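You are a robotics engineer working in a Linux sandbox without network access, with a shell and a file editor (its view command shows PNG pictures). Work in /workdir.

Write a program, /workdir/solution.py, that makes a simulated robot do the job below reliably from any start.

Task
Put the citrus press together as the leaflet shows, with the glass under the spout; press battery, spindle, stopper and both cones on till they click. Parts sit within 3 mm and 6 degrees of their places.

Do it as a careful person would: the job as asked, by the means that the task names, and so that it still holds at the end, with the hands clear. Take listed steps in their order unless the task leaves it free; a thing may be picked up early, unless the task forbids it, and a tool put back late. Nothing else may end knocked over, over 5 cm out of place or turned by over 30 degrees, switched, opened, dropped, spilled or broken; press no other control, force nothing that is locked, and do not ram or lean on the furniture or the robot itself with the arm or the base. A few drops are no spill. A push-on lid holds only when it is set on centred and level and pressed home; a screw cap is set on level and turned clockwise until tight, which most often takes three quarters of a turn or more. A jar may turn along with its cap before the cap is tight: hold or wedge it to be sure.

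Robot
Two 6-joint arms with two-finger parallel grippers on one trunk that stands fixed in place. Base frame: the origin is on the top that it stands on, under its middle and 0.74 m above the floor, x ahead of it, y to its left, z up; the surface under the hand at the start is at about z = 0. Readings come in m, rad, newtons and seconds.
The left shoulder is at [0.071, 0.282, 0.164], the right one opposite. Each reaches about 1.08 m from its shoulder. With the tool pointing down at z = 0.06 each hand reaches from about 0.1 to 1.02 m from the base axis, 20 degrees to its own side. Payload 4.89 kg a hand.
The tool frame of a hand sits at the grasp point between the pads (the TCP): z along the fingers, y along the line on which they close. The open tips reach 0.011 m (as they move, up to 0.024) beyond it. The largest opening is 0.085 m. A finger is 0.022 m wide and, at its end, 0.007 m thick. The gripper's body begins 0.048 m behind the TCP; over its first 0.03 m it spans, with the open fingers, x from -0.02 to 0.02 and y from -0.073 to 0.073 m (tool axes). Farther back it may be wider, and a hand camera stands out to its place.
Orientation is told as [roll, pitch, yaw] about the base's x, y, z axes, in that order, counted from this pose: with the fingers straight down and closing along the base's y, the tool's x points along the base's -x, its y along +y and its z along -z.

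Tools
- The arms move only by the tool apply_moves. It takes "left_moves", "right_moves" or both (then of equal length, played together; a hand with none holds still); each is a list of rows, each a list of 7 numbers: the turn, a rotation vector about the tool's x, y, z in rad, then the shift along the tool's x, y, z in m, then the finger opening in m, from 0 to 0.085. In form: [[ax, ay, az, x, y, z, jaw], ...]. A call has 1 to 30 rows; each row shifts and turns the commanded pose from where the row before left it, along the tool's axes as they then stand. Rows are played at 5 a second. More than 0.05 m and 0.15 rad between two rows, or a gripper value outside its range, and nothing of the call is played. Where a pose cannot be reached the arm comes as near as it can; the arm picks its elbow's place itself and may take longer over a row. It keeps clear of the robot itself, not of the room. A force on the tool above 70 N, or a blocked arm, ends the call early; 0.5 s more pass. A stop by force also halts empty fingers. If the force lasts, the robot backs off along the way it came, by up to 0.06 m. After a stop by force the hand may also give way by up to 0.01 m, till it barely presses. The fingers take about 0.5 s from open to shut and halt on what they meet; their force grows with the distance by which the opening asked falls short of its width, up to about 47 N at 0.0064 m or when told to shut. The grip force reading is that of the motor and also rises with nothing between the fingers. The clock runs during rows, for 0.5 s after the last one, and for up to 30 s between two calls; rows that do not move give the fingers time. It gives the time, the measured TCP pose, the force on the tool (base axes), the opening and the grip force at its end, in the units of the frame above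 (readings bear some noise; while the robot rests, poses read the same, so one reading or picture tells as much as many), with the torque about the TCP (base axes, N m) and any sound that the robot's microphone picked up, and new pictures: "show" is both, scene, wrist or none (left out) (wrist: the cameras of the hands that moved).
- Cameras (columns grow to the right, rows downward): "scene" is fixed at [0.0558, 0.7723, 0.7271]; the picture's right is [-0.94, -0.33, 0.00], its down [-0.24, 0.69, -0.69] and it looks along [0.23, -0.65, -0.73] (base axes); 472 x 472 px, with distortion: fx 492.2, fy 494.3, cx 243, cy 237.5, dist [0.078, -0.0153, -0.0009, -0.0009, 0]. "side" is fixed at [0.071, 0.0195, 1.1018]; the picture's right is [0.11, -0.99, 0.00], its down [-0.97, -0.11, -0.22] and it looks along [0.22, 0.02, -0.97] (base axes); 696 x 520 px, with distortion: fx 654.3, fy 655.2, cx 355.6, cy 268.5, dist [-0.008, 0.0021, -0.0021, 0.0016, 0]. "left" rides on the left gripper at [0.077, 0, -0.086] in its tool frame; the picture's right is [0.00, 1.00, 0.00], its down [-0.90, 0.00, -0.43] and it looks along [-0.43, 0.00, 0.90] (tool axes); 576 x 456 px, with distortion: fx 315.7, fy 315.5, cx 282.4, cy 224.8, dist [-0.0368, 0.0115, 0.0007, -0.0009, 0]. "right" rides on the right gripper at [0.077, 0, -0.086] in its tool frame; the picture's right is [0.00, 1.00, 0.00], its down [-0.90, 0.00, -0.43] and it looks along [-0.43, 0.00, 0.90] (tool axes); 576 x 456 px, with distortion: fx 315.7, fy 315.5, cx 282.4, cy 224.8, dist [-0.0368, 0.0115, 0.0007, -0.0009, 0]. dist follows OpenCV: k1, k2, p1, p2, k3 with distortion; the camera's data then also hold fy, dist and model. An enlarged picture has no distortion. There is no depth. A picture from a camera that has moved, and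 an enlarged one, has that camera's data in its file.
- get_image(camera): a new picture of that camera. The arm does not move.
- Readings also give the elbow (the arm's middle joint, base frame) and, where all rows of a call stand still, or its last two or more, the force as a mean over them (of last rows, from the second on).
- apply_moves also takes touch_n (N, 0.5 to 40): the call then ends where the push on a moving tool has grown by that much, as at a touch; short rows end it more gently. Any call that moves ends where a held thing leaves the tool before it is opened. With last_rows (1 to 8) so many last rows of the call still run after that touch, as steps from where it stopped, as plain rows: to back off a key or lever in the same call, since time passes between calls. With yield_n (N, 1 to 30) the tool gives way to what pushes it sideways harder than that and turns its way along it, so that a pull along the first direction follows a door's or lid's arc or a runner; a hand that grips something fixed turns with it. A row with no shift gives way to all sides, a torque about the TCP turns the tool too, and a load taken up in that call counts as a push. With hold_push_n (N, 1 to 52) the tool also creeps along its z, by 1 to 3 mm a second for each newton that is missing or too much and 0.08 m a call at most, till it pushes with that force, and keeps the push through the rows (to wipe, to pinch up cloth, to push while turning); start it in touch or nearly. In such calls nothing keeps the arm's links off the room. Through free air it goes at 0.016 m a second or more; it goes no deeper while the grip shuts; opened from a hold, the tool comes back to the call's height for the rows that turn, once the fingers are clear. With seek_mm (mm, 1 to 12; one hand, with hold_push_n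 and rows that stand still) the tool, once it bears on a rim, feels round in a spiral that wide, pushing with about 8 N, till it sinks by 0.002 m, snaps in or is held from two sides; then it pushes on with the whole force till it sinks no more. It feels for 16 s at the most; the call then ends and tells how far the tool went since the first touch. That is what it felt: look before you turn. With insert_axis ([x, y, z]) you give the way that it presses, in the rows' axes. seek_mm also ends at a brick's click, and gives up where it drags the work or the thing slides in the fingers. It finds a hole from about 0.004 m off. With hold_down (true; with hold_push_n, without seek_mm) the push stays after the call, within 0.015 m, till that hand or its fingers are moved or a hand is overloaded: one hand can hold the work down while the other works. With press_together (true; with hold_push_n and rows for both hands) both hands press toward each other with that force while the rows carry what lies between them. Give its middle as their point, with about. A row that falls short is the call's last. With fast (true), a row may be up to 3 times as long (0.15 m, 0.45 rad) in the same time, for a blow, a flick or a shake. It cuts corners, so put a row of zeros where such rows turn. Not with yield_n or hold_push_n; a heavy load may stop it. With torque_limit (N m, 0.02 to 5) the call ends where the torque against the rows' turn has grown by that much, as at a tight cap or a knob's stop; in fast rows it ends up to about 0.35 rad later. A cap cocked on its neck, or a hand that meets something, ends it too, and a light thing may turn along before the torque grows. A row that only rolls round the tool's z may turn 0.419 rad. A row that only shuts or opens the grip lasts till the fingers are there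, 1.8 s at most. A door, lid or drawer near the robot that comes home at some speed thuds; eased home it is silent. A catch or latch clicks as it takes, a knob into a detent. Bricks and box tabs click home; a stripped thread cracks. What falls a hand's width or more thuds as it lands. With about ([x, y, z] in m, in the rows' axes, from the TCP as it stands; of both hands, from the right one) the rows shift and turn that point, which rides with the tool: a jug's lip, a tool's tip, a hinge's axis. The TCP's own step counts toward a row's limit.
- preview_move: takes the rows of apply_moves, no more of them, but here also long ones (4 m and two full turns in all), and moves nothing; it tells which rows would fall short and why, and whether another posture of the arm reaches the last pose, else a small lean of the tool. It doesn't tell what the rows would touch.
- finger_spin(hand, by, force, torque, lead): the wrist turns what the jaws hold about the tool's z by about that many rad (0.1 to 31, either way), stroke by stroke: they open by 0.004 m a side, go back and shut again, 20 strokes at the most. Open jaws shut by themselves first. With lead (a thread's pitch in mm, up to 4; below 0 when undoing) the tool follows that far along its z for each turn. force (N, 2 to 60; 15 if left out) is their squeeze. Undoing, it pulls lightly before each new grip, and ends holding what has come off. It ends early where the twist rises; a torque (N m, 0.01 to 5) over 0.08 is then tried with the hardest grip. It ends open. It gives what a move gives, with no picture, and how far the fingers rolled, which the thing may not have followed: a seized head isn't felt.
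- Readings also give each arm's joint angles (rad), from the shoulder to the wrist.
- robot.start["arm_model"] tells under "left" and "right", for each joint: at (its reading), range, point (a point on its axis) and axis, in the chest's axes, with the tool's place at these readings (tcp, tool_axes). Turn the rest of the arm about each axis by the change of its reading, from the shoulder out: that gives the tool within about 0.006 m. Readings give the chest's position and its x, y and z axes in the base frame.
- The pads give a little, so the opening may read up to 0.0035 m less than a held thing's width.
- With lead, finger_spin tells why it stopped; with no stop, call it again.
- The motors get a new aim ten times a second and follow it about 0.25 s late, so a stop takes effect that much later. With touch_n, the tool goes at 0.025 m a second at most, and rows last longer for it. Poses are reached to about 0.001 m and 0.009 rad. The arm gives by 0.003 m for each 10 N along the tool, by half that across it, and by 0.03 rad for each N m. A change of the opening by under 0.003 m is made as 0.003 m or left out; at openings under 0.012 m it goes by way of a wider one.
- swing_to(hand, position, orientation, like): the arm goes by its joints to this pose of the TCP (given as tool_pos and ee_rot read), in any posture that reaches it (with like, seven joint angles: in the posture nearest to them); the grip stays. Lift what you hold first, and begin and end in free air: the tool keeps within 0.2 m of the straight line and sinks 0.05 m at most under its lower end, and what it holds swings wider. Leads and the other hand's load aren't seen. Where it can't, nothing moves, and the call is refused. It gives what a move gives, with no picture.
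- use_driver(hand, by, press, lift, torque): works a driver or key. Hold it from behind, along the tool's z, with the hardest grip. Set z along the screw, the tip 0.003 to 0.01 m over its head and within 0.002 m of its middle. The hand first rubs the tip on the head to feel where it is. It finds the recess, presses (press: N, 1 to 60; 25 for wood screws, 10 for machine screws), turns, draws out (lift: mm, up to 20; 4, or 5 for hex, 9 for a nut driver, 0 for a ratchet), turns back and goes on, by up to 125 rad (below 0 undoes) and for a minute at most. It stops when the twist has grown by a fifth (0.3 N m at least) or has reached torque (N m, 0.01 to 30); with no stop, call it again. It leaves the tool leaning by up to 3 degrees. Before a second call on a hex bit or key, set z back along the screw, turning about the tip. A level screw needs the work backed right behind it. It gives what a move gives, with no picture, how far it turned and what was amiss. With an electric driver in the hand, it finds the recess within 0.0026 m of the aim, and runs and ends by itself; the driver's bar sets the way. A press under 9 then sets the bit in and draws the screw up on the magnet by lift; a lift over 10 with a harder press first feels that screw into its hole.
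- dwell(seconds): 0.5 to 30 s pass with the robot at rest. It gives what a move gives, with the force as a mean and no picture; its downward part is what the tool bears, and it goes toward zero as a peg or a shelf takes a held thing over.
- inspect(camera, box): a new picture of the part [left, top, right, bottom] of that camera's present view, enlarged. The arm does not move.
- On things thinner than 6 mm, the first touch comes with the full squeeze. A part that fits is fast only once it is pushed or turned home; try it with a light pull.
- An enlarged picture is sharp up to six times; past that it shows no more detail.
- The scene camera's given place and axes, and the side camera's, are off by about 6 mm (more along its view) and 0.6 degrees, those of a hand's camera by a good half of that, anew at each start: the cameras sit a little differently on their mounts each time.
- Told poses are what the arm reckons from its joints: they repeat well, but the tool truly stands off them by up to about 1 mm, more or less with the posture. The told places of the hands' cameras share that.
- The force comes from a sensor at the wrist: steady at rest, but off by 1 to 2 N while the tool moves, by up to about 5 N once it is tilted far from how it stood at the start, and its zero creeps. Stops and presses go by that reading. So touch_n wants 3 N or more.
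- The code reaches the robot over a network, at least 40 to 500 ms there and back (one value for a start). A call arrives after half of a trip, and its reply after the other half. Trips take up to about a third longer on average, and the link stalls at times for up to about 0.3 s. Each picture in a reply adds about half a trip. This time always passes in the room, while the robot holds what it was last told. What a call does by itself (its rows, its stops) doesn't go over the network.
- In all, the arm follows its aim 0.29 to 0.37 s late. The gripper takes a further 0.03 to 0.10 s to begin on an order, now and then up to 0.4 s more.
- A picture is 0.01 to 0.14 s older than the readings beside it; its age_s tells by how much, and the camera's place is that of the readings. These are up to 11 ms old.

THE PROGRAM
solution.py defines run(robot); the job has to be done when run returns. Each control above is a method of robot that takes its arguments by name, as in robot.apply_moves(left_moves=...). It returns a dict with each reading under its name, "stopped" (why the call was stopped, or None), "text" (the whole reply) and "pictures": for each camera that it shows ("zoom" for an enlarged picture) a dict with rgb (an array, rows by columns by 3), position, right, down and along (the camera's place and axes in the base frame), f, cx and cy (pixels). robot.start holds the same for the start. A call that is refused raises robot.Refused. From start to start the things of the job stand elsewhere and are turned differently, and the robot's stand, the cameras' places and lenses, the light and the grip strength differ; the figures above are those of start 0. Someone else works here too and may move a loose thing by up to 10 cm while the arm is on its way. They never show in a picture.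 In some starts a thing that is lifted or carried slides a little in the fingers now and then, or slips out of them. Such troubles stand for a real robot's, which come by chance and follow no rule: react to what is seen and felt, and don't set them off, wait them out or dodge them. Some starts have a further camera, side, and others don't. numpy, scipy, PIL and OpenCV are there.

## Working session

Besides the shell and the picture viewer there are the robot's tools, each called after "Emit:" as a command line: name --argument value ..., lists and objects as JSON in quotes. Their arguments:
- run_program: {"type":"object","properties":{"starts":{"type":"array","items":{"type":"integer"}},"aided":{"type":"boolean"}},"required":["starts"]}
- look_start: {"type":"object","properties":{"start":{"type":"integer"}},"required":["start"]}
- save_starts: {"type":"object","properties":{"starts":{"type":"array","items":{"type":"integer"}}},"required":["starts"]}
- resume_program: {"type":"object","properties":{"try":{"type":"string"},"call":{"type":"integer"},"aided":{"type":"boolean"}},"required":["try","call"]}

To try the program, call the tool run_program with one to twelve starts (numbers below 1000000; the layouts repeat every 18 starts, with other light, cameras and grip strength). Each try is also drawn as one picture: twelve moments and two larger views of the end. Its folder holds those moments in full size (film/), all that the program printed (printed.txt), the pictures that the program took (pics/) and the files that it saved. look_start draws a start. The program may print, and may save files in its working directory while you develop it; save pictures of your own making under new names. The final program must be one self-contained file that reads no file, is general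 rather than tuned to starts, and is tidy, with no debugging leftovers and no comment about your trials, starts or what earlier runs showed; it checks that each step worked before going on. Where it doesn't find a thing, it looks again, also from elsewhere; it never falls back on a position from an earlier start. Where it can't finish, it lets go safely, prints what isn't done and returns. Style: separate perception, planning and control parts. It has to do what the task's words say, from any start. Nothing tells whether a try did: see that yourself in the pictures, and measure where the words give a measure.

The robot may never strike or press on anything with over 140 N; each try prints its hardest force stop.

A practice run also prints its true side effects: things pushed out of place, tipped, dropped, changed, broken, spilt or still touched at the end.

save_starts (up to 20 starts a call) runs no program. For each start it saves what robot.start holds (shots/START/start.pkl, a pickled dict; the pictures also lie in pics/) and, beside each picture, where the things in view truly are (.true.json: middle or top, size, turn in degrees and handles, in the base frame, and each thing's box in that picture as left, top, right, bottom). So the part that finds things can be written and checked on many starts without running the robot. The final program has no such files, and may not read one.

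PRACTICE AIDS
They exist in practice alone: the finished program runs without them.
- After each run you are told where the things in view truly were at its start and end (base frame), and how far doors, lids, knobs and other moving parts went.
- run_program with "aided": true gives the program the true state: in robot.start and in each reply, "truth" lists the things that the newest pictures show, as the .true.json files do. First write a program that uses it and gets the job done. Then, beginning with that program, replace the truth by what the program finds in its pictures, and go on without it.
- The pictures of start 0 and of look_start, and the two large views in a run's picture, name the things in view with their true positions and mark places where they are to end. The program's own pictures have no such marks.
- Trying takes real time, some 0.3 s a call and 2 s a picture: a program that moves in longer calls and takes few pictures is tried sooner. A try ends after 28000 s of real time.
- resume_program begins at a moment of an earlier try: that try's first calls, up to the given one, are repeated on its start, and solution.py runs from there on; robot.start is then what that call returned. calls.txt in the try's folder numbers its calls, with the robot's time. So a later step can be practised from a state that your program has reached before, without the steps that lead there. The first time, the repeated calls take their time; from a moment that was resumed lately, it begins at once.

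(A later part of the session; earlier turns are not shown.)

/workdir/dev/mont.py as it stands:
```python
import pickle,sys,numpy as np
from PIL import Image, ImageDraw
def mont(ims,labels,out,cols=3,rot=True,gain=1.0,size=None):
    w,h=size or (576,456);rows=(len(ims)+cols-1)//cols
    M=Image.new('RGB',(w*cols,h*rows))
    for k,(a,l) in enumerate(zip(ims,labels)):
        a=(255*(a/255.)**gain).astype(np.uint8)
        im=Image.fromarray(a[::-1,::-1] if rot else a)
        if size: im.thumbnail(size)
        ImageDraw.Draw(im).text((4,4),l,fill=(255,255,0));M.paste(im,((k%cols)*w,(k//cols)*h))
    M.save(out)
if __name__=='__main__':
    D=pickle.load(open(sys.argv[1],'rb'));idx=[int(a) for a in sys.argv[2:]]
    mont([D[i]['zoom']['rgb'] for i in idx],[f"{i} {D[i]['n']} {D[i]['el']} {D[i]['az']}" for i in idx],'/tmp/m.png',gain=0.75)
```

View /workdir/start0/pics/000_side.png

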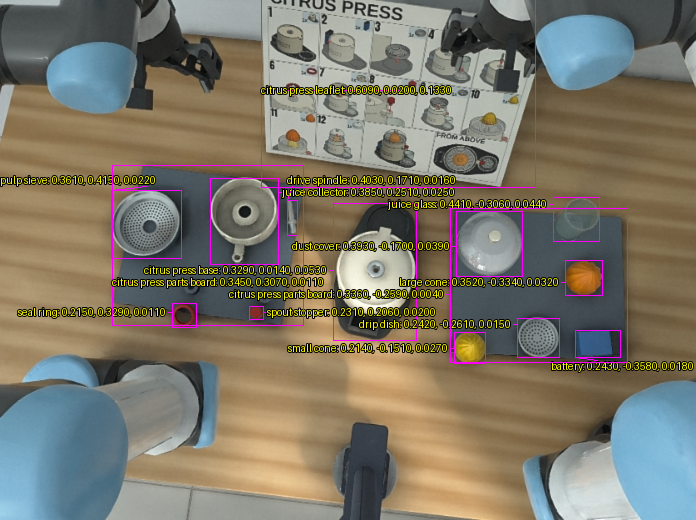

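View /workdir/start0/pics/000_scene.png

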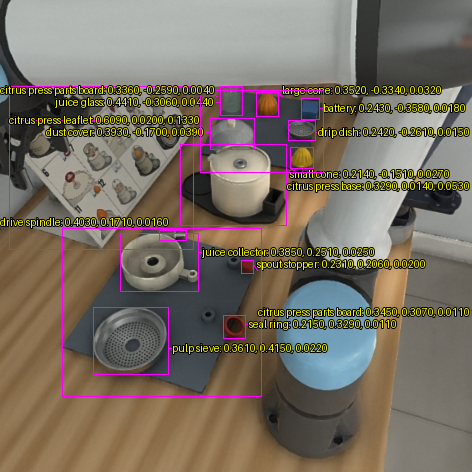

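```bash
cd /workdir/dev; cat > sv.py <<'E'
import pickle,sys
from mont import mont
D=pickle.load(open(sys.argv[1],'rb'))
print([d['p']['rgb'].shape for d in D][:1],D[0]['p']['f'])
mont([d['p']['rgb'] for d in D],[f"{i} {d['h']}" for i,d in enumerate(D)],'/tmp/m.png',cols=4,size=(480,380))
E
python3 sv.py ../runs/004_start18/survey.pkl; cp /tmp/m.png /tmp/m1.png; python3 - <<'E'
import pickle,sys
sys.path.insert(0,'/workdir/dev')
from mont import mont
D=pickle.load(open('/workdir/runs/003_start8/ex1.pkl','rb'));idx=[0,3,10,17,19,21,22,24,27,41,45,48,51,54,58,35]
mont([D[i]['zoom']['rgb'] for i in idx],[f"{i} {D[i]['n']} {D[i]['el']} {D[i]['az']}" for i in idx],'/tmp/m2.png',gain=0.75,cols=4,size=(480,380))
E
```

```text
[(454, 576, 3)] 460.3
```

View /tmp/m1.png

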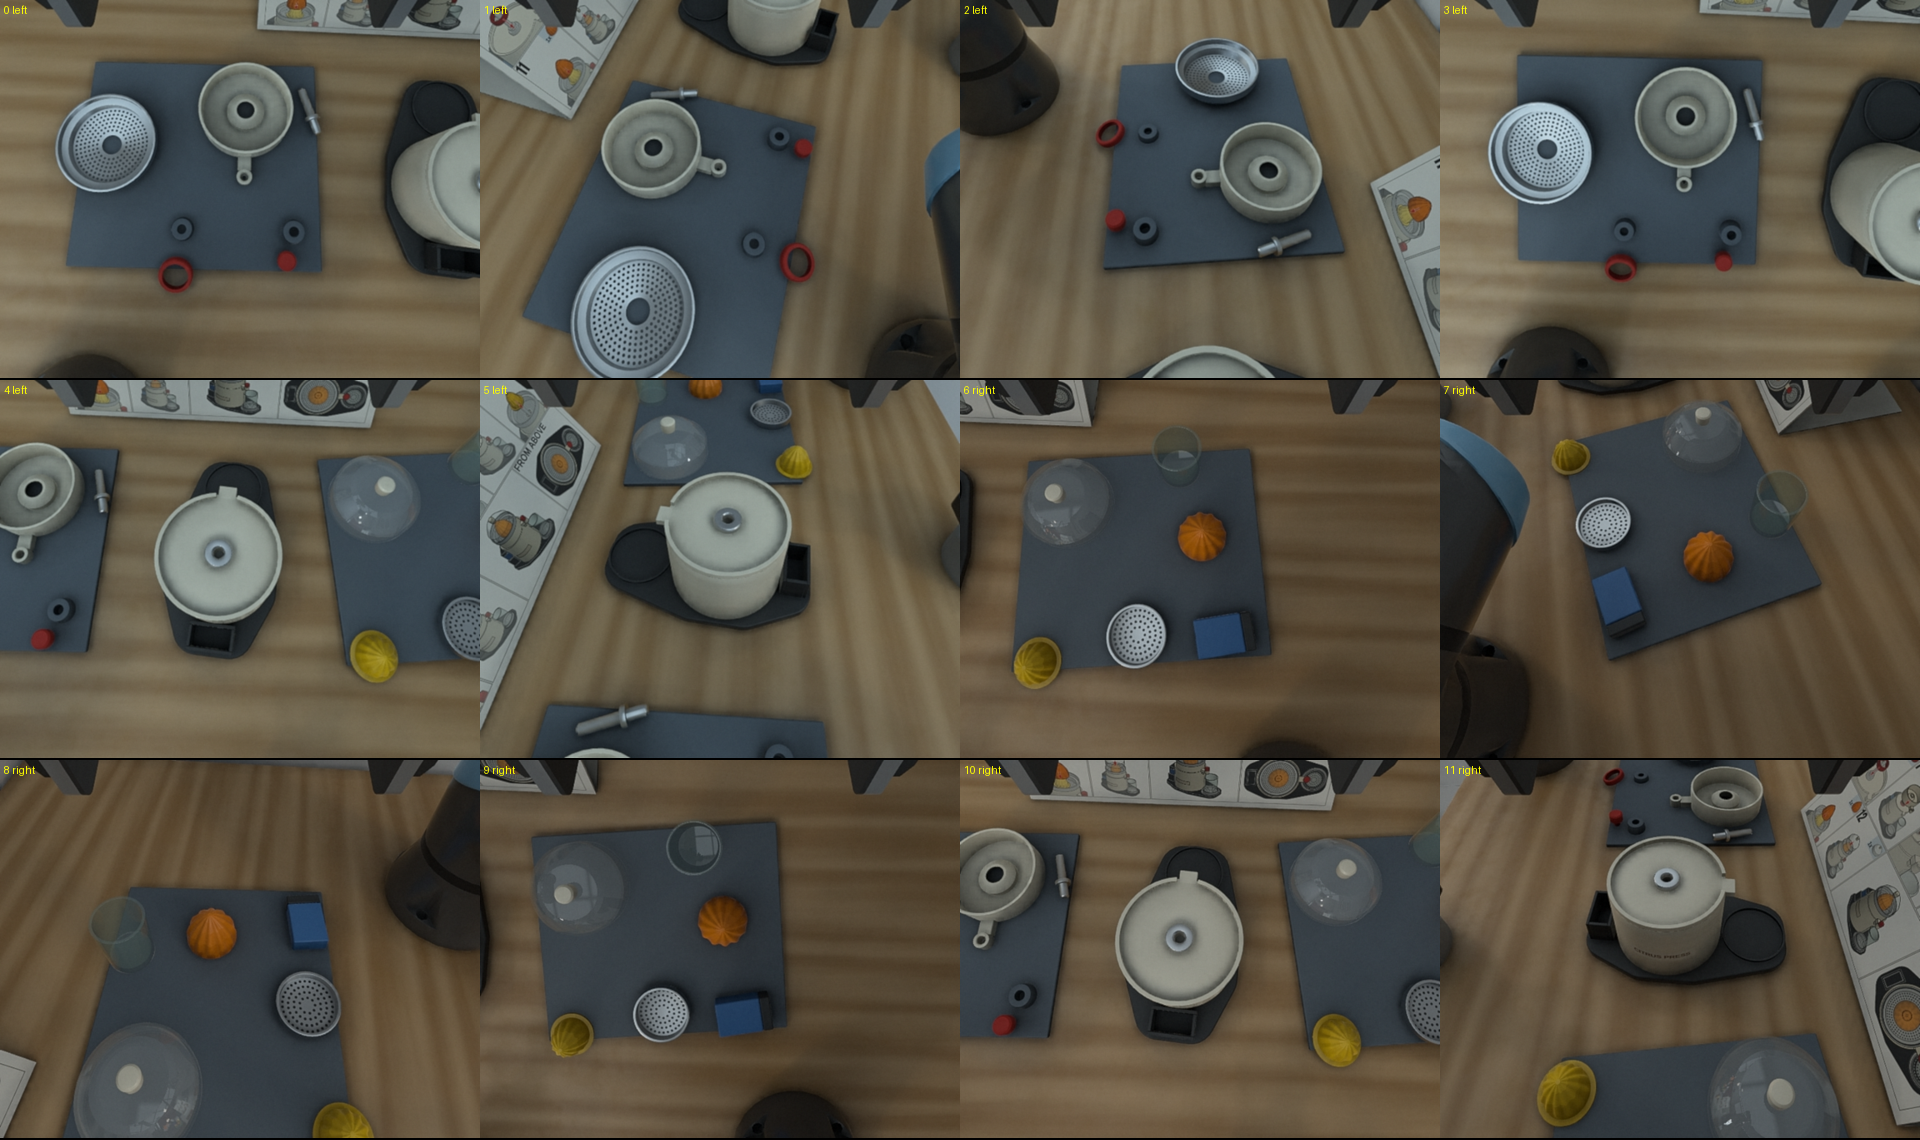

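View /tmp/m2.png

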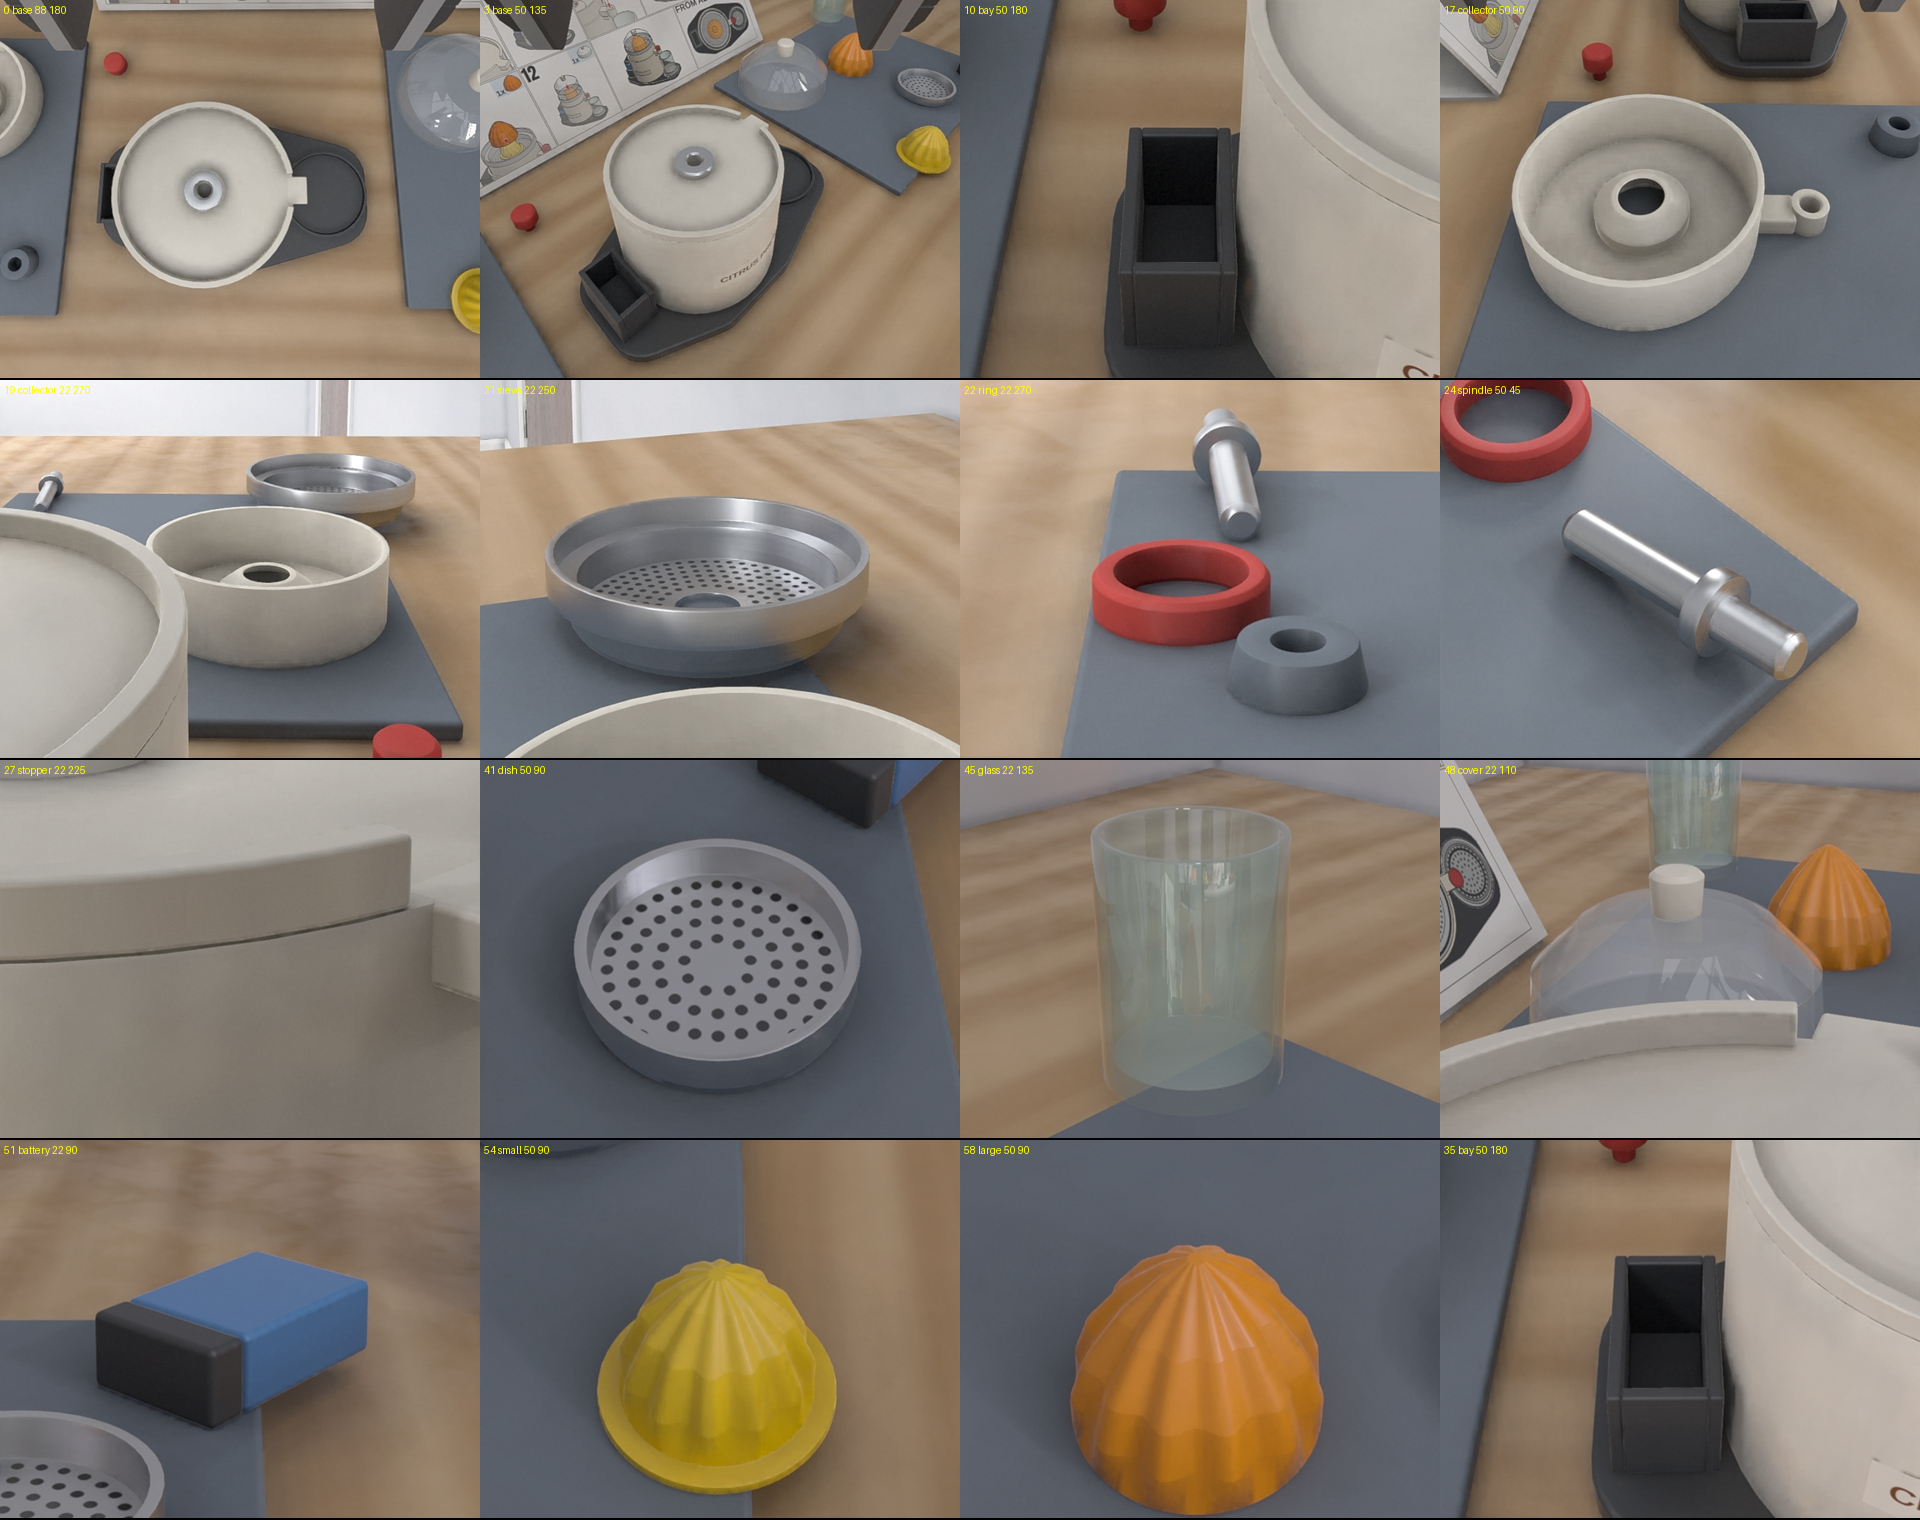

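Emit:
run_program --starts '[27,28,29,30,31,32,33,34,35]'

```text
start 27: the program ran to its end; ended at 59 s after 30 calls; force stops 0; side effects: none; picture: runs/005_start27/film.png
truly, at the start (base frame, m): citrus press base middle [0.313, -0.097, 0.053], turned -172.0 degrees; drip dish middle [0.213, -0.377, 0.014], turned 117.0 degrees; juice glass middle [0.449, -0.419, 0.044], turned 32.0 degrees; seal ring middle [0.288, 0.322, 0.013], turned -110.0 degrees; juice collector middle [0.377, 0.154, 0.025], turned 178.0 degrees; pulp sieve middle [0.454, 0.291, 0.022], turned -106.0 degrees; dust cover middle [0.405, -0.271, 0.039], turned -92.0 degrees; battery middle [0.285, -0.453, 0.018], turned -109.0 degrees; drive spindle middle [0.36, 0.317, 0.016], turned 139.0 degrees; spout stopper middle [0.424, 0.025, 0.012], turned 123.0 degrees; small cone middle [0.305, -0.269, 0.027], turned -178.0 degrees; large cone middle [0.365, -0.371, 0.032], turned -92.0 degrees; citrus press leaflet middle [0.607, -0.057, 0.133], turned -90.0 degrees; citrus press parts board middle [0.341, -0.355, 0.004], turned -92.0 degrees; citrus press parts board middle [0.338, 0.211, 0.011], turned -92.0 degrees
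truly, at the end (base frame, m): citrus press base middle [0.313, -0.097, 0.053], turned -172.0 degrees; drip dish middle [0.213, -0.377, 0.014], turned 117.0 degrees; juice glass middle [0.449, -0.419, 0.044], turned 32.0 degrees; seal ring middle [0.288, 0.322, 0.013], turned -110.0 degrees; juice collector middle [0.377, 0.154, 0.025], turned 178.0 degrees; pulp sieve middle [0.454, 0.291, 0.022], turned -106.0 degrees; dust cover middle [0.405, -0.271, 0.039], turned -92.0 degrees; battery middle [0.285, -0.453, 0.018], turned -109.0 degrees; drive spindle middle [0.36, 0.317, 0.016], turned 139.0 degrees; spout stopper middle [0.424, 0.025, 0.012], turned 123.0 degrees; small cone middle [0.305, -0.269, 0.027], turned -178.0 degrees; large cone middle [0.365, -0.371, 0.032], turned -92.0 degrees
left 1 None [0.0005 0.0041] 5.4
right 1 None [0.0005 0.002 ] 7.7
left 1 None [0.0005 0.0027] 9.7
left 1 None [0.0009 0.0042] 13.1
left 1 None [0.0002 0.0031] 18.6
left 1 None [0.0005 0.0029] 22.5
left 1 None [0.0006 0.0051] 25.3
left 1 None [0.0004 0.0022] 29.4
left 1 None [0.0009 0.0028] 33.2
right 1 None [0.0008 0.0032] 35.2
right 1 None [0.0006 0.0034] 38.6
right 1 None [0.0006 0.005 ] 44.1
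right 1 None [0.0005 0.005 ] 48.1
right 1 None [0.0006 0.0035] 51.3
right 1 None [0.0007 0.006 ] 55.2
right 1 None [0.0008 0.0045] 59.0

start 28: the program ran to its end; ended at 58 s after 30 calls; force stops 0; side effects: none; picture: runs/005_start28/film.png
truly, at the start (base frame, m): citrus press base middle [0.361, -0.078, 0.053], turned -98.0 degrees; drip dish middle [0.206, -0.437, 0.013], turned -110.0 degrees; juice glass middle [0.455, -0.426, 0.044], turned -176.0 degrees; seal ring middle [0.228, 0.274, 0.013], turned 58.0 degrees; juice collector middle [0.371, 0.166, 0.025], turned 176.0 degrees; pulp sieve middle [0.462, 0.304, 0.022], turned -167.0 degrees; dust cover middle [0.403, -0.275, 0.039], turned -93.0 degrees; battery middle [0.378, -0.488, 0.018], turned 112.0 degrees; drive spindle middle [0.307, 0.299, 0.016], turned -51.0 degrees; spout stopper middle [0.243, 0.042, 0.012], turned -123.0 degrees; small cone middle [0.262, -0.318, 0.027], turned -27.0 degrees; large cone middle [0.365, -0.392, 0.032], turned -90.0 degrees; citrus press leaflet middle [0.613, -0.043, 0.133], turned -86.0 degrees; citrus press parts board middle [0.34, -0.377, 0.004], turned -90.0 degrees; citrus press parts board middle [0.334, 0.223, 0.011], turned -94.0 degrees
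truly, at the end (base frame, m): citrus press base middle [0.361, -0.078, 0.053], turned -98.0 degrees; drip dish middle [0.206, -0.437, 0.013], turned -110.0 degrees; juice glass middle [0.455, -0.426, 0.044], turned -176.0 degrees; seal ring middle [0.228, 0.274, 0.013], turned 58.0 degrees; juice collector middle [0.371, 0.166, 0.025], turned 176.0 degrees; pulp sieve middle [0.462, 0.304, 0.022], turned -167.0 degrees; dust cover middle [0.403, -0.275, 0.039], turned -93.0 degrees; battery middle [0.378, -0.488, 0.018], turned 112.0 degrees; drive spindle middle [0.307, 0.299, 0.016], turned -51.0 degrees; spout stopper middle [0.243, 0.042, 0.012], turned -123.0 degrees; small cone middle [0.262, -0.318, 0.027], turned -27.0 degrees; large cone middle [0.365, -0.392, 0.032], turned -90.0 degrees
left 1 None [0.0008 0.0028] 5.2
right 1 None [0.0002 0.002 ] 7.6
left 1 None [0.001  0.0036] 9.6
left 1 None [0.0007 0.0045] 13.0
left 1 None [0.0009 0.004 ] 18.4
left 1 None [0.0006 0.0052] 22.2
left 1 None [0.0004 0.0059] 25.0
left 1 None [0.001  0.0033] 28.8
left 1 None [0.0005 0.0036] 32.7
right 1 None [0.0001 0.0015] 34.7
right 1 None [0.0003 0.004 ] 38.1
right 1 None [0.0006 0.0037] 43.5
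right 1 None [0.0004 0.0045] 47.4
right 1 None [0.0005 0.0057] 50.6
right 1 None [0.0004 0.0029] 54.5
right 1 None [0.0008 0.0041] 58.3

start 29: the program ran to its end; ended at 55 s after 30 calls; force stops 0; side effects: none; picture: runs/005_start29/film.png
truly, at the start (base frame, m): citrus press base middle [0.297, -0.076, 0.053], turned 158.0 degrees; drip dish middle [0.243, -0.37, 0.015], turned -127.0 degrees; juice glass middle [0.455, -0.466, 0.044], turned 130.0 degrees; seal ring middle [0.243, 0.276, 0.013], turned 138.0 degrees; juice collector middle [0.38, 0.15, 0.025], turned -179.0 degrees; pulp sieve middle [0.4, 0.305, 0.022], turned -108.0 degrees; dust cover middle [0.402, -0.291, 0.039], turned -90.0 degrees; battery middle [0.27, -0.489, 0.04], turned -90.0 degrees; drive spindle middle [0.298, 0.243, 0.016], turned 23.0 degrees; spout stopper middle [0.257, 0.062, 0.02], turned -90.0 degrees; small cone middle [0.305, -0.242, 0.027], turned 92.0 degrees; large cone middle [0.204, -0.265, 0.03], turned -136.0 degrees; citrus press leaflet middle [0.587, -0.107, 0.133], turned -91.0 degrees; citrus press parts board middle [0.338, 0.204, 0.011], turned -89.0 degrees; citrus press parts board middle [0.34, -0.377, 0.004], turned -90.0 degrees
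truly, at the end (base frame, m): citrus press base middle [0.297, -0.076, 0.053], turned 158.0 degrees; drip dish middle [0.243, -0.37, 0.015], turned -127.0 degrees; juice glass middle [0.455, -0.466, 0.044], turned 130.0 degrees; seal ring middle [0.243, 0.276, 0.013], turned 138.0 degrees; juice collector middle [0.38, 0.15, 0.025], turned -179.0 degrees; pulp sieve middle [0.4, 0.305, 0.022], turned -108.0 degrees; dust cover middle [0.402, -0.291, 0.039], turned -90.0 degrees; battery middle [0.27, -0.489, 0.04], turned -90.0 degrees; drive spindle middle [0.298, 0.243, 0.016], turned 23.0 degrees; spout stopper middle [0.257, 0.062, 0.02], turned -90.0 degrees; small cone middle [0.305, -0.242, 0.027], turned 92.0 degrees; large cone middle [0.204, -0.265, 0.03], turned -136.0 degrees
left 1 None [0.0004 0.002 ] 5.2
right 1 None [0.0006 0.0028] 7.1
left 1 None [0.0004 0.0015] 9.0
left 1 None [0.0003 0.0059] 12.2
left 1 None [0.0005 0.0021] 17.4
left 1 None [0.0006 0.0022] 21.2
left 1 None [0.0003 0.0038] 23.8
left 1 None [0.0007 0.0029] 27.4
left 1 None [0.0006 0.0028] 31.0
right 1 None [0.0003 0.003 ] 32.9
right 1 None [0.0008 0.0044] 36.1
right 1 None [0.0008 0.0041] 41.3
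right 1 None [0.0008 0.0032] 44.9
right 1 None [0.0006 0.0056] 47.9
right 1 None [0.0007 0.0041] 51.5
right 1 None [0.0007 0.0028] 55.2

start 30: the program ran to its end; ended at 57 s after 30 calls; force stops 0; side effects: none; picture: runs/005_start30/film.png
truly, at the start (base frame, m): citrus press base middle [0.322, 0.004, 0.053], turned 15.0 degrees; drip dish middle [0.243, -0.271, 0.015], turned -90.0 degrees; juice glass middle [0.442, -0.341, 0.044], turned 95.0 degrees; seal ring middle [0.207, 0.288, 0.01], turned 104.0 degrees; juice collector middle [0.38, 0.254, 0.025], turned 179.0 degrees; pulp sieve middle [0.37, 0.423, 0.022], turned -59.0 degrees; dust cover middle [0.396, -0.193, 0.039], turned -87.0 degrees; battery middle [0.343, -0.361, 0.018], turned -139.0 degrees; drive spindle middle [0.213, 0.184, 0.014], turned -163.0 degrees; spout stopper middle [0.225, 0.13, 0.012], turned 13.0 degrees; small cone middle [0.262, -0.188, 0.027], turned -87.0 degrees; large cone middle [0.365, -0.296, 0.032], turned -87.0 degrees; citrus press leaflet middle [0.611, 0.116, 0.133], turned -94.0 degrees; citrus press parts board middle [0.339, 0.31, 0.011], turned -91.0 degrees; citrus press parts board middle [0.339, -0.282, 0.004], turned -87.0 degrees
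truly, at the end (base frame, m): citrus press base middle [0.322, 0.004, 0.053], turned 15.0 degrees; drip dish middle [0.243, -0.271, 0.015], turned -90.0 degrees; juice glass middle [0.442, -0.341, 0.044], turned 95.0 degrees; seal ring middle [0.207, 0.288, 0.01], turned 104.0 degrees; juice collector middle [0.38, 0.254, 0.025], turned 179.0 degrees; pulp sieve middle [0.37, 0.423, 0.022], turned -59.0 degrees; dust cover middle [0.396, -0.193, 0.039], turned -87.0 degrees; battery middle [0.343, -0.361, 0.018], turned -139.0 degrees; drive spindle middle [0.213, 0.184, 0.014], turned -163.0 degrees; spout stopper middle [0.225, 0.13, 0.012], turned 13.0 degrees; small cone middle [0.262, -0.188, 0.027], turned -87.0 degrees; large cone middle [0.365, -0.296, 0.032], turned -87.0 degrees
left 1 None [0.0007 0.002 ] 4.9
right 1 None [0.0005 0.0036] 7.0
left 1 None [0.0005 0.0049] 9.0
left 1 None [0.0005 0.0036] 12.3
left 1 None [0.001  0.0036] 17.8
left 1 None [0.001 0.   ] 21.6
left 1 None [0.0008 0.0059] 24.4
left 1 None [0.0008 0.0033] 28.1
left 1 None [0.0007 0.002 ] 31.9
right 1 None [0.0006 0.0025] 33.9
right 1 None [0.0006 0.0029] 37.3
right 1 None [0.0005 0.0022] 42.7
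right 1 None [0.0005 0.0045] 46.6
right 1 None [0.0009 0.0056] 49.8
right 1 None [0.0005 0.0029] 53.5
right 1 None [0.0005 0.0036] 57.3

start 31: the program ran to its end; ended at 54 s after 30 calls; force stops 0; side effects: none; picture: runs/005_start31/film.png
truly, at the start (base frame, m): citrus press base middle [0.239, -0.085, 0.053], turned -107.0 degrees; drip dish middle [0.299, -0.488, 0.015], turned -111.0 degrees; juice glass middle [0.392, -0.419, 0.044], turned 168.0 degrees; seal ring middle [0.161, 0.253, 0.011], turned 6.0 degrees; juice collector middle [0.335, 0.161, 0.025], turned -179.0 degrees; pulp sieve middle [0.318, 0.32, 0.022], turned -16.0 degrees; dust cover middle [0.339, -0.297, 0.039], turned -90.0 degrees; battery middle [0.191, -0.463, 0.018], turned -148.0 degrees; drive spindle middle [0.22, 0.174, 0.016], turned 169.0 degrees; spout stopper middle [0.128, 0.298, 0.012], turned 102.0 degrees; small cone middle [0.225, -0.305, 0.027], turned 105.0 degrees; large cone middle [0.301, -0.398, 0.032], turned -90.0 degrees
truly, at the end (base frame, m): citrus press base middle [0.239, -0.085, 0.053], turned -107.0 degrees; drip dish middle [0.299, -0.488, 0.015], turned -111.0 degrees; juice glass middle [0.392, -0.419, 0.044], turned 168.0 degrees; seal ring middle [0.161, 0.253, 0.011], turned 6.0 degrees; juice collector middle [0.335, 0.161, 0.025], turned -179.0 degrees; pulp sieve middle [0.318, 0.32, 0.022], turned -16.0 degrees; dust cover middle [0.339, -0.297, 0.039], turned -90.0 degrees; battery middle [0.191, -0.463, 0.018], turned -148.0 degrees; drive spindle middle [0.22, 0.174, 0.016], turned 169.0 degrees; spout stopper middle [0.128, 0.298, 0.012], turned 102.0 degrees; small cone middle [0.225, -0.305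, 0.027], turned 105.0 degrees; large cone middle [0.301, -0.398, 0.032], turned -90.0 degrees
left 1 None [0.0008 0.0036] 5.2
right 2 None [0.0004 0.0049] 8.2
left 1 None [0.0009 0.006 ] 10.0
left 1 None [0.0005 0.0064] 13.0
left 1 None [0.0004 0.0058] 18.1
left 1 None [0.0006 0.0041] 21.5
left 1 None [0.0009 0.003 ] 23.9
left 1 None [0.0007 0.0042] 27.4
left 1 None [0.0009 0.0062] 30.8
right 1 None [0.0002 0.0042] 32.7
right 1 None [0.0003 0.0032] 35.8
right 1 None [0.0004 0.0035] 40.8
right 1 None [0.0007 0.0036] 44.3
right 1 None [0.0011 0.0047] 47.2
right 1 None [0.0006 0.0027] 50.6
right 1 None [0.0006 0.0035] 54.0

start 32: the program ran to its end; ended at 55 s after 30 calls; force stops 0; side effects: none; picture: runs/005_start32/film.png
truly, at the start (base frame, m): citrus press base middle [0.327, -0.117, 0.053], turned -178.0 degrees; drip dish middle [0.217, -0.404, 0.015], turned 89.0 degrees; juice glass middle [0.295, -0.479, 0.044], turned 83.0 degrees; seal ring middle [0.219, 0.238, 0.013], turned 27.0 degrees; juice collector middle [0.38, 0.129, 0.025], turned -178.0 degrees; pulp sieve middle [0.378, 0.297, 0.022], turned -88.0 degrees; dust cover middle [0.402, -0.291, 0.039], turned -90.0 degrees; battery middle [0.295, -0.289, 0.018], turned 58.0 degrees; drive spindle middle [0.223, 0.115, 0.016], turned -77.0 degrees; spout stopper middle [0.42, 0.029, 0.012], turned -83.0 degrees; small cone middle [0.209, -0.272, 0.025], turned -63.0 degrees; large cone middle [0.365, -0.392, 0.032], turned -90.0 degrees; citrus press leaflet middle [0.613, -0.004, 0.133], turned -91.0 degrees; citrus press parts board middle [0.336, 0.211, 0.011], turned -88.0 degrees; citrus press parts board middle [0.34, -0.377, 0.004], turned -90.0 degrees
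truly, at the end (base frame, m): citrus press base middle [0.327, -0.117, 0.053], turned -178.0 degrees; drip dish middle [0.217, -0.404, 0.015], turned 89.0 degrees; juice glass middle [0.295, -0.479, 0.044], turned 83.0 degrees; seal ring middle [0.219, 0.238, 0.013], turned 27.0 degrees; juice collector middle [0.38, 0.129, 0.025], turned -178.0 degrees; pulp sieve middle [0.378, 0.297, 0.022], turned -88.0 degrees; dust cover middle [0.402, -0.291, 0.039], turned -90.0 degrees; battery middle [0.295, -0.289, 0.018], turned 58.0 degrees; drive spindle middle [0.223, 0.115, 0.016], turned -77.0 degrees; spout stopper middle [0.42, 0.029, 0.012], turned -83.0 degrees; small cone middle [0.209, -0.272, 0.025], turned -63.0 degrees; large cone middle [0.365, -0.392, 0.032], turned -90.0 degrees
left 1 None [0.0007 0.0041] 4.9
right 1 None [0.0008 0.003 ] 7.4
left 1 None [0.0004 0.0032] 9.2
left 1 None [0.0005 0.0045] 12.4
left 1 None [0.0007 0.0033] 17.6
left 1 None [0.0008 0.0063] 21.1
left 1 None [0.0003 0.0028] 23.7
left 1 None [0.0002 0.0048] 27.3
left 1 None [0.0007 0.0041] 31.0
right 1 None [0.0008 0.0025] 32.9
right 1 None [0.0002 0.0036] 36.0
right 1 None [0.0005 0.0044] 41.2
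right 1 None [0.0002 0.0042] 44.9
right 1 None [0.0005 0.0047] 47.9
right 1 None [0.0003 0.0061] 51.4
right 1 None [0.0005 0.0022] 55.2

start 33: the program ran to its end; ended at 58 s after 30 calls; force stops 0; side effects: none; picture: runs/005_start33/film.png
truly, at the start (base frame, m): citrus press base middle [0.309, -0.087, 0.053], turned 94.0 degrees; drip dish middle [0.218, -0.386, 0.015], turned -59.0 degrees; juice glass middle [0.435, -0.485, 0.044], turned 142.0 degrees; seal ring middle [0.212, 0.157, 0.012], turned -112.0 degrees; juice collector middle [0.382, 0.152, 0.025], turned 180.0 degrees; pulp sieve middle [0.344, 0.289, 0.022], turned 92.0 degrees; dust cover middle [0.392, -0.295, 0.039], turned -87.0 degrees; battery middle [0.326, -0.486, 0.018], turned -99.0 degrees; drive spindle middle [0.307, 0.042, 0.008], turned -73.0 degrees; spout stopper middle [0.428, 0.308, 0.02], turned -17.0 degrees; small cone middle [0.214, -0.289, 0.027], turned 66.0 degrees; large cone middle [0.361, -0.398, 0.032], turned -87.0 degrees; citrus press leaflet middle [0.603, -0.041, 0.133], turned -87.0 degrees; citrus press parts board middle [0.34, 0.207, 0.011], turned -90.0 degrees; citrus press parts board middle [0.335, -0.385, 0.004], turned -87.0 degrees
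truly, at the end (base frame, m): citrus press base middle [0.309, -0.087, 0.053], turned 94.0 degrees; drip dish middle [0.218, -0.386, 0.015], turned -59.0 degrees; juice glass middle [0.435, -0.485, 0.044], turned 142.0 degrees; seal ring middle [0.212, 0.157, 0.012], turned -112.0 degrees; juice collector middle [0.382, 0.152, 0.025], turned 180.0 degrees; pulp sieve middle [0.344, 0.289, 0.022], turned 92.0 degrees; dust cover middle [0.392, -0.295, 0.039], turned -87.0 degrees; battery middle [0.326, -0.486, 0.018], turned -99.0 degrees; drive spindle middle [0.307, 0.042, 0.008], turned -73.0 degrees; spout stopper middle [0.428, 0.308, 0.02], turned -17.0 degrees; small cone middle [0.214, -0.289, 0.027], turned 66.0 degrees; large cone middle [0.361, -0.398, 0.032], turned -87.0 degrees
left 1 None [0.0005 0.0046] 5.1
right 1 None [0.0004 0.002 ] 7.5
left 1 None [0.0003 0.0034] 9.4
left 1 None [0.0005 0.0022] 12.8
left 1 None [0.0006 0.0041] 18.3
left 1 None [0.0004 0.0029] 22.1
left 1 None [0.0003 0.0055] 25.1
left 1 None [0.0002 0.0038] 28.9
left 1 None [0.0007 0.0057] 32.7
right 1 None [0.0005 0.0015] 34.7
right 1 None [0.0008 0.005 ] 38.1
right 1 None [0.0006 0.0027] 43.6
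right 1 None [0.0007 0.0063] 47.4
right 1 None [0.0008 0.0035] 50.6
right 1 None [0.0005 0.0038] 54.5
right 1 None [0.0005 0.    ] 58.3

start 34: the program ran to its end; ended at 49 s after 30 calls; force stops 0; side effects: none; picture: runs/005_start34/film.png
truly, at the start (base frame, m): citrus press base middle [0.321, -0.064, 0.053], turned 173.0 degrees; drip dish middle [0.239, -0.425, 0.015], turned -35.0 degrees; juice glass middle [0.455, -0.463, 0.044], turned -7.0 degrees; seal ring middle [0.251, 0.312, 0.013], turned 11.0 degrees; juice collector middle [0.379, 0.151, 0.025], turned -178.0 degrees; pulp sieve middle [0.43, 0.291, 0.022], turned -178.0 degrees; dust cover middle [0.404, -0.281, 0.039], turned -92.0 degrees; battery middle [0.343, -0.452, 0.018], turned -125.0 degrees; drive spindle middle [0.35, 0.07, 0.016], turned 146.0 degrees; spout stopper middle [0.236, 0.13, 0.02], turned -117.0 degrees; small cone middle [0.299, -0.237, 0.027], turned 133.0 degrees; large cone middle [0.364, -0.381, 0.032], turned -92.0 degrees; citrus press leaflet middle [0.593, -0.117, 0.133], turned -90.0 degrees; citrus press parts board middle [0.336, 0.205, 0.011], turned -88.0 degrees; citrus press parts board middle [0.339, -0.365, 0.004], turned -92.0 degrees
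truly, at the end (base frame, m): citrus press base middle [0.321, -0.064, 0.053], turned 173.0 degrees; drip dish middle [0.239, -0.425, 0.015], turned -35.0 degrees; juice glass middle [0.455, -0.463, 0.044], turned -7.0 degrees; seal ring middle [0.251, 0.312, 0.013], turned 11.0 degrees; juice collector middle [0.379, 0.151, 0.025], turned -178.0 degrees; pulp sieve middle [0.43, 0.291, 0.022], turned -178.0 degrees; dust cover middle [0.404, -0.281, 0.039], turned -92.0 degrees; battery middle [0.343, -0.452, 0.018], turned -125.0 degrees; drive spindle middle [0.35, 0.07, 0.016], turned 146.0 degrees; spout stopper middle [0.236, 0.13, 0.02], turned -117.0 degrees; small cone middle [0.299, -0.237, 0.027], turned 133.0 degrees; large cone middle [0.364, -0.381, 0.032], turned -92.0 degrees
left 1 None [0.0005 0.0028] 4.2
right 1 None [0.0007 0.002 ] 6.1
left 1 None [0.0007 0.0025] 7.8
left 1 None [0.0007 0.004 ] 10.7
left 1 None [0.0005 0.0024] 15.6
left 1 None [0.0007 0.0036] 18.9
left 1 None [0.001  0.0042] 21.1
left 1 None [0.0005 0.003 ] 24.3
left 1 None [0.0006 0.002 ] 27.6
right 1 None [0.0007 0.0053] 29.3
right 1 None [0.0004 0.0031] 32.1
right 1 None [0.001  0.0044] 36.9
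right 1 None [0.0008 0.0054] 40.2
right 1 None [0.0013 0.0049] 42.8
right 1 None [0.0014 0.0032] 46.0
right 1 None [0.0012 0.0036] 49.2

start 35: the program ran to its end; ended at 49 s after 30 calls; force stops 0; side effects: none; picture: runs/005_start35/film.png
truly, at the start (base frame, m): citrus press base middle [0.318, 0.02, 0.053], turned -86.0 degrees; drip dish middle [0.211, -0.311, 0.015], turned 3.0 degrees; juice glass middle [0.423, -0.373, 0.044], turned -143.0 degrees; seal ring middle [0.258, 0.262, 0.013], turned -90.0 degrees; juice collector middle [0.382, 0.252, 0.025], turned 180.0 degrees; pulp sieve middle [0.399, 0.41, 0.022], turned -86.0 degrees; dust cover middle [0.39, -0.189, 0.039], turned -89.0 degrees; battery middle [0.346, -0.384, 0.018], turned -116.0 degrees; drive spindle middle [0.295, 0.354, 0.016], turned -99.0 degrees; spout stopper middle [0.452, 0.153, 0.012], turned -38.0 degrees; small cone middle [0.233, -0.169, 0.027], turned -116.0 degrees; large cone middle [0.355, -0.291, 0.032], turned -89.0 degrees; citrus press leaflet middle [0.603, 0.048, 0.133], turned -88.0 degrees; citrus press parts board middle [0.33, -0.277, 0.004], turned -89.0 degrees; citrus press parts board middle [0.34, 0.307, 0.011], turned -90.0 degrees
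truly, at the end (base frame, m): citrus press base middle [0.318, 0.02, 0.053], turned -86.0 degrees; drip dish middle [0.211, -0.311, 0.015], turned 3.0 degrees; juice glass middle [0.423, -0.373, 0.044], turned -143.0 degrees; seal ring middle [0.258, 0.262, 0.013], turned -90.0 degrees; juice collector middle [0.382, 0.252, 0.025], turned 180.0 degrees; pulp sieve middle [0.399, 0.41, 0.022], turned -86.0 degrees; dust cover middle [0.39, -0.189, 0.039], turned -89.0 degrees; battery middle [0.346, -0.384, 0.018], turned -116.0 degrees; drive spindle middle [0.295, 0.354, 0.016], turned -99.0 degrees; spout stopper middle [0.452, 0.153, 0.012], turned -38.0 degrees; small cone middle [0.233, -0.169, 0.027], turned -116.0 degrees; large cone middle [0.355, -0.291, 0.032], turned -89.0 degrees
left 1 None [0.0004 0.0045] 4.4
right 1 None [0.0004 0.0028] 6.3
left 1 None [0.0006 0.0021] 8.0
left 1 None [0.0005 0.0025] 10.8
left 1 None [0.0008 0.0054] 15.6
left 1 None [0.0004 0.0022] 18.8
left 1 None [0.0009 0.0075] 21.0
left 1 None [0.0008 0.0069] 24.2
left 1 None [0.0006 0.0036] 27.4
right 1 None [0.0005 0.0015] 29.1
right 1 None [0.0008 0.0043] 31.9
right 1 None [0.0008 0.0036] 36.8
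right 1 None [0.0007 0.0075] 40.0
right 1 None [0.0006 0.0039] 42.6
right 1 None [0.0005 0.0024] 45.8
right 1 None [0.0005 0.0041] 49.0
```

```bash
cd /workdir/dev; python3 - <<'E'
import pickle,glob
from mont import mont
ims=[];lab=[]
for s in range(18,36):
    D=pickle.load(open(glob.glob(f'../runs/00[45]_start{s}/survey.pkl')[0],'rb'))
    for i in (0,6): ims.append(D[i]['p']['rgb']);lab.append(f'{s} {len(D)}')
mont(ims,lab,'/tmp/m.png',cols=6,size=(330,260))
E
```

```text
(no output)
```

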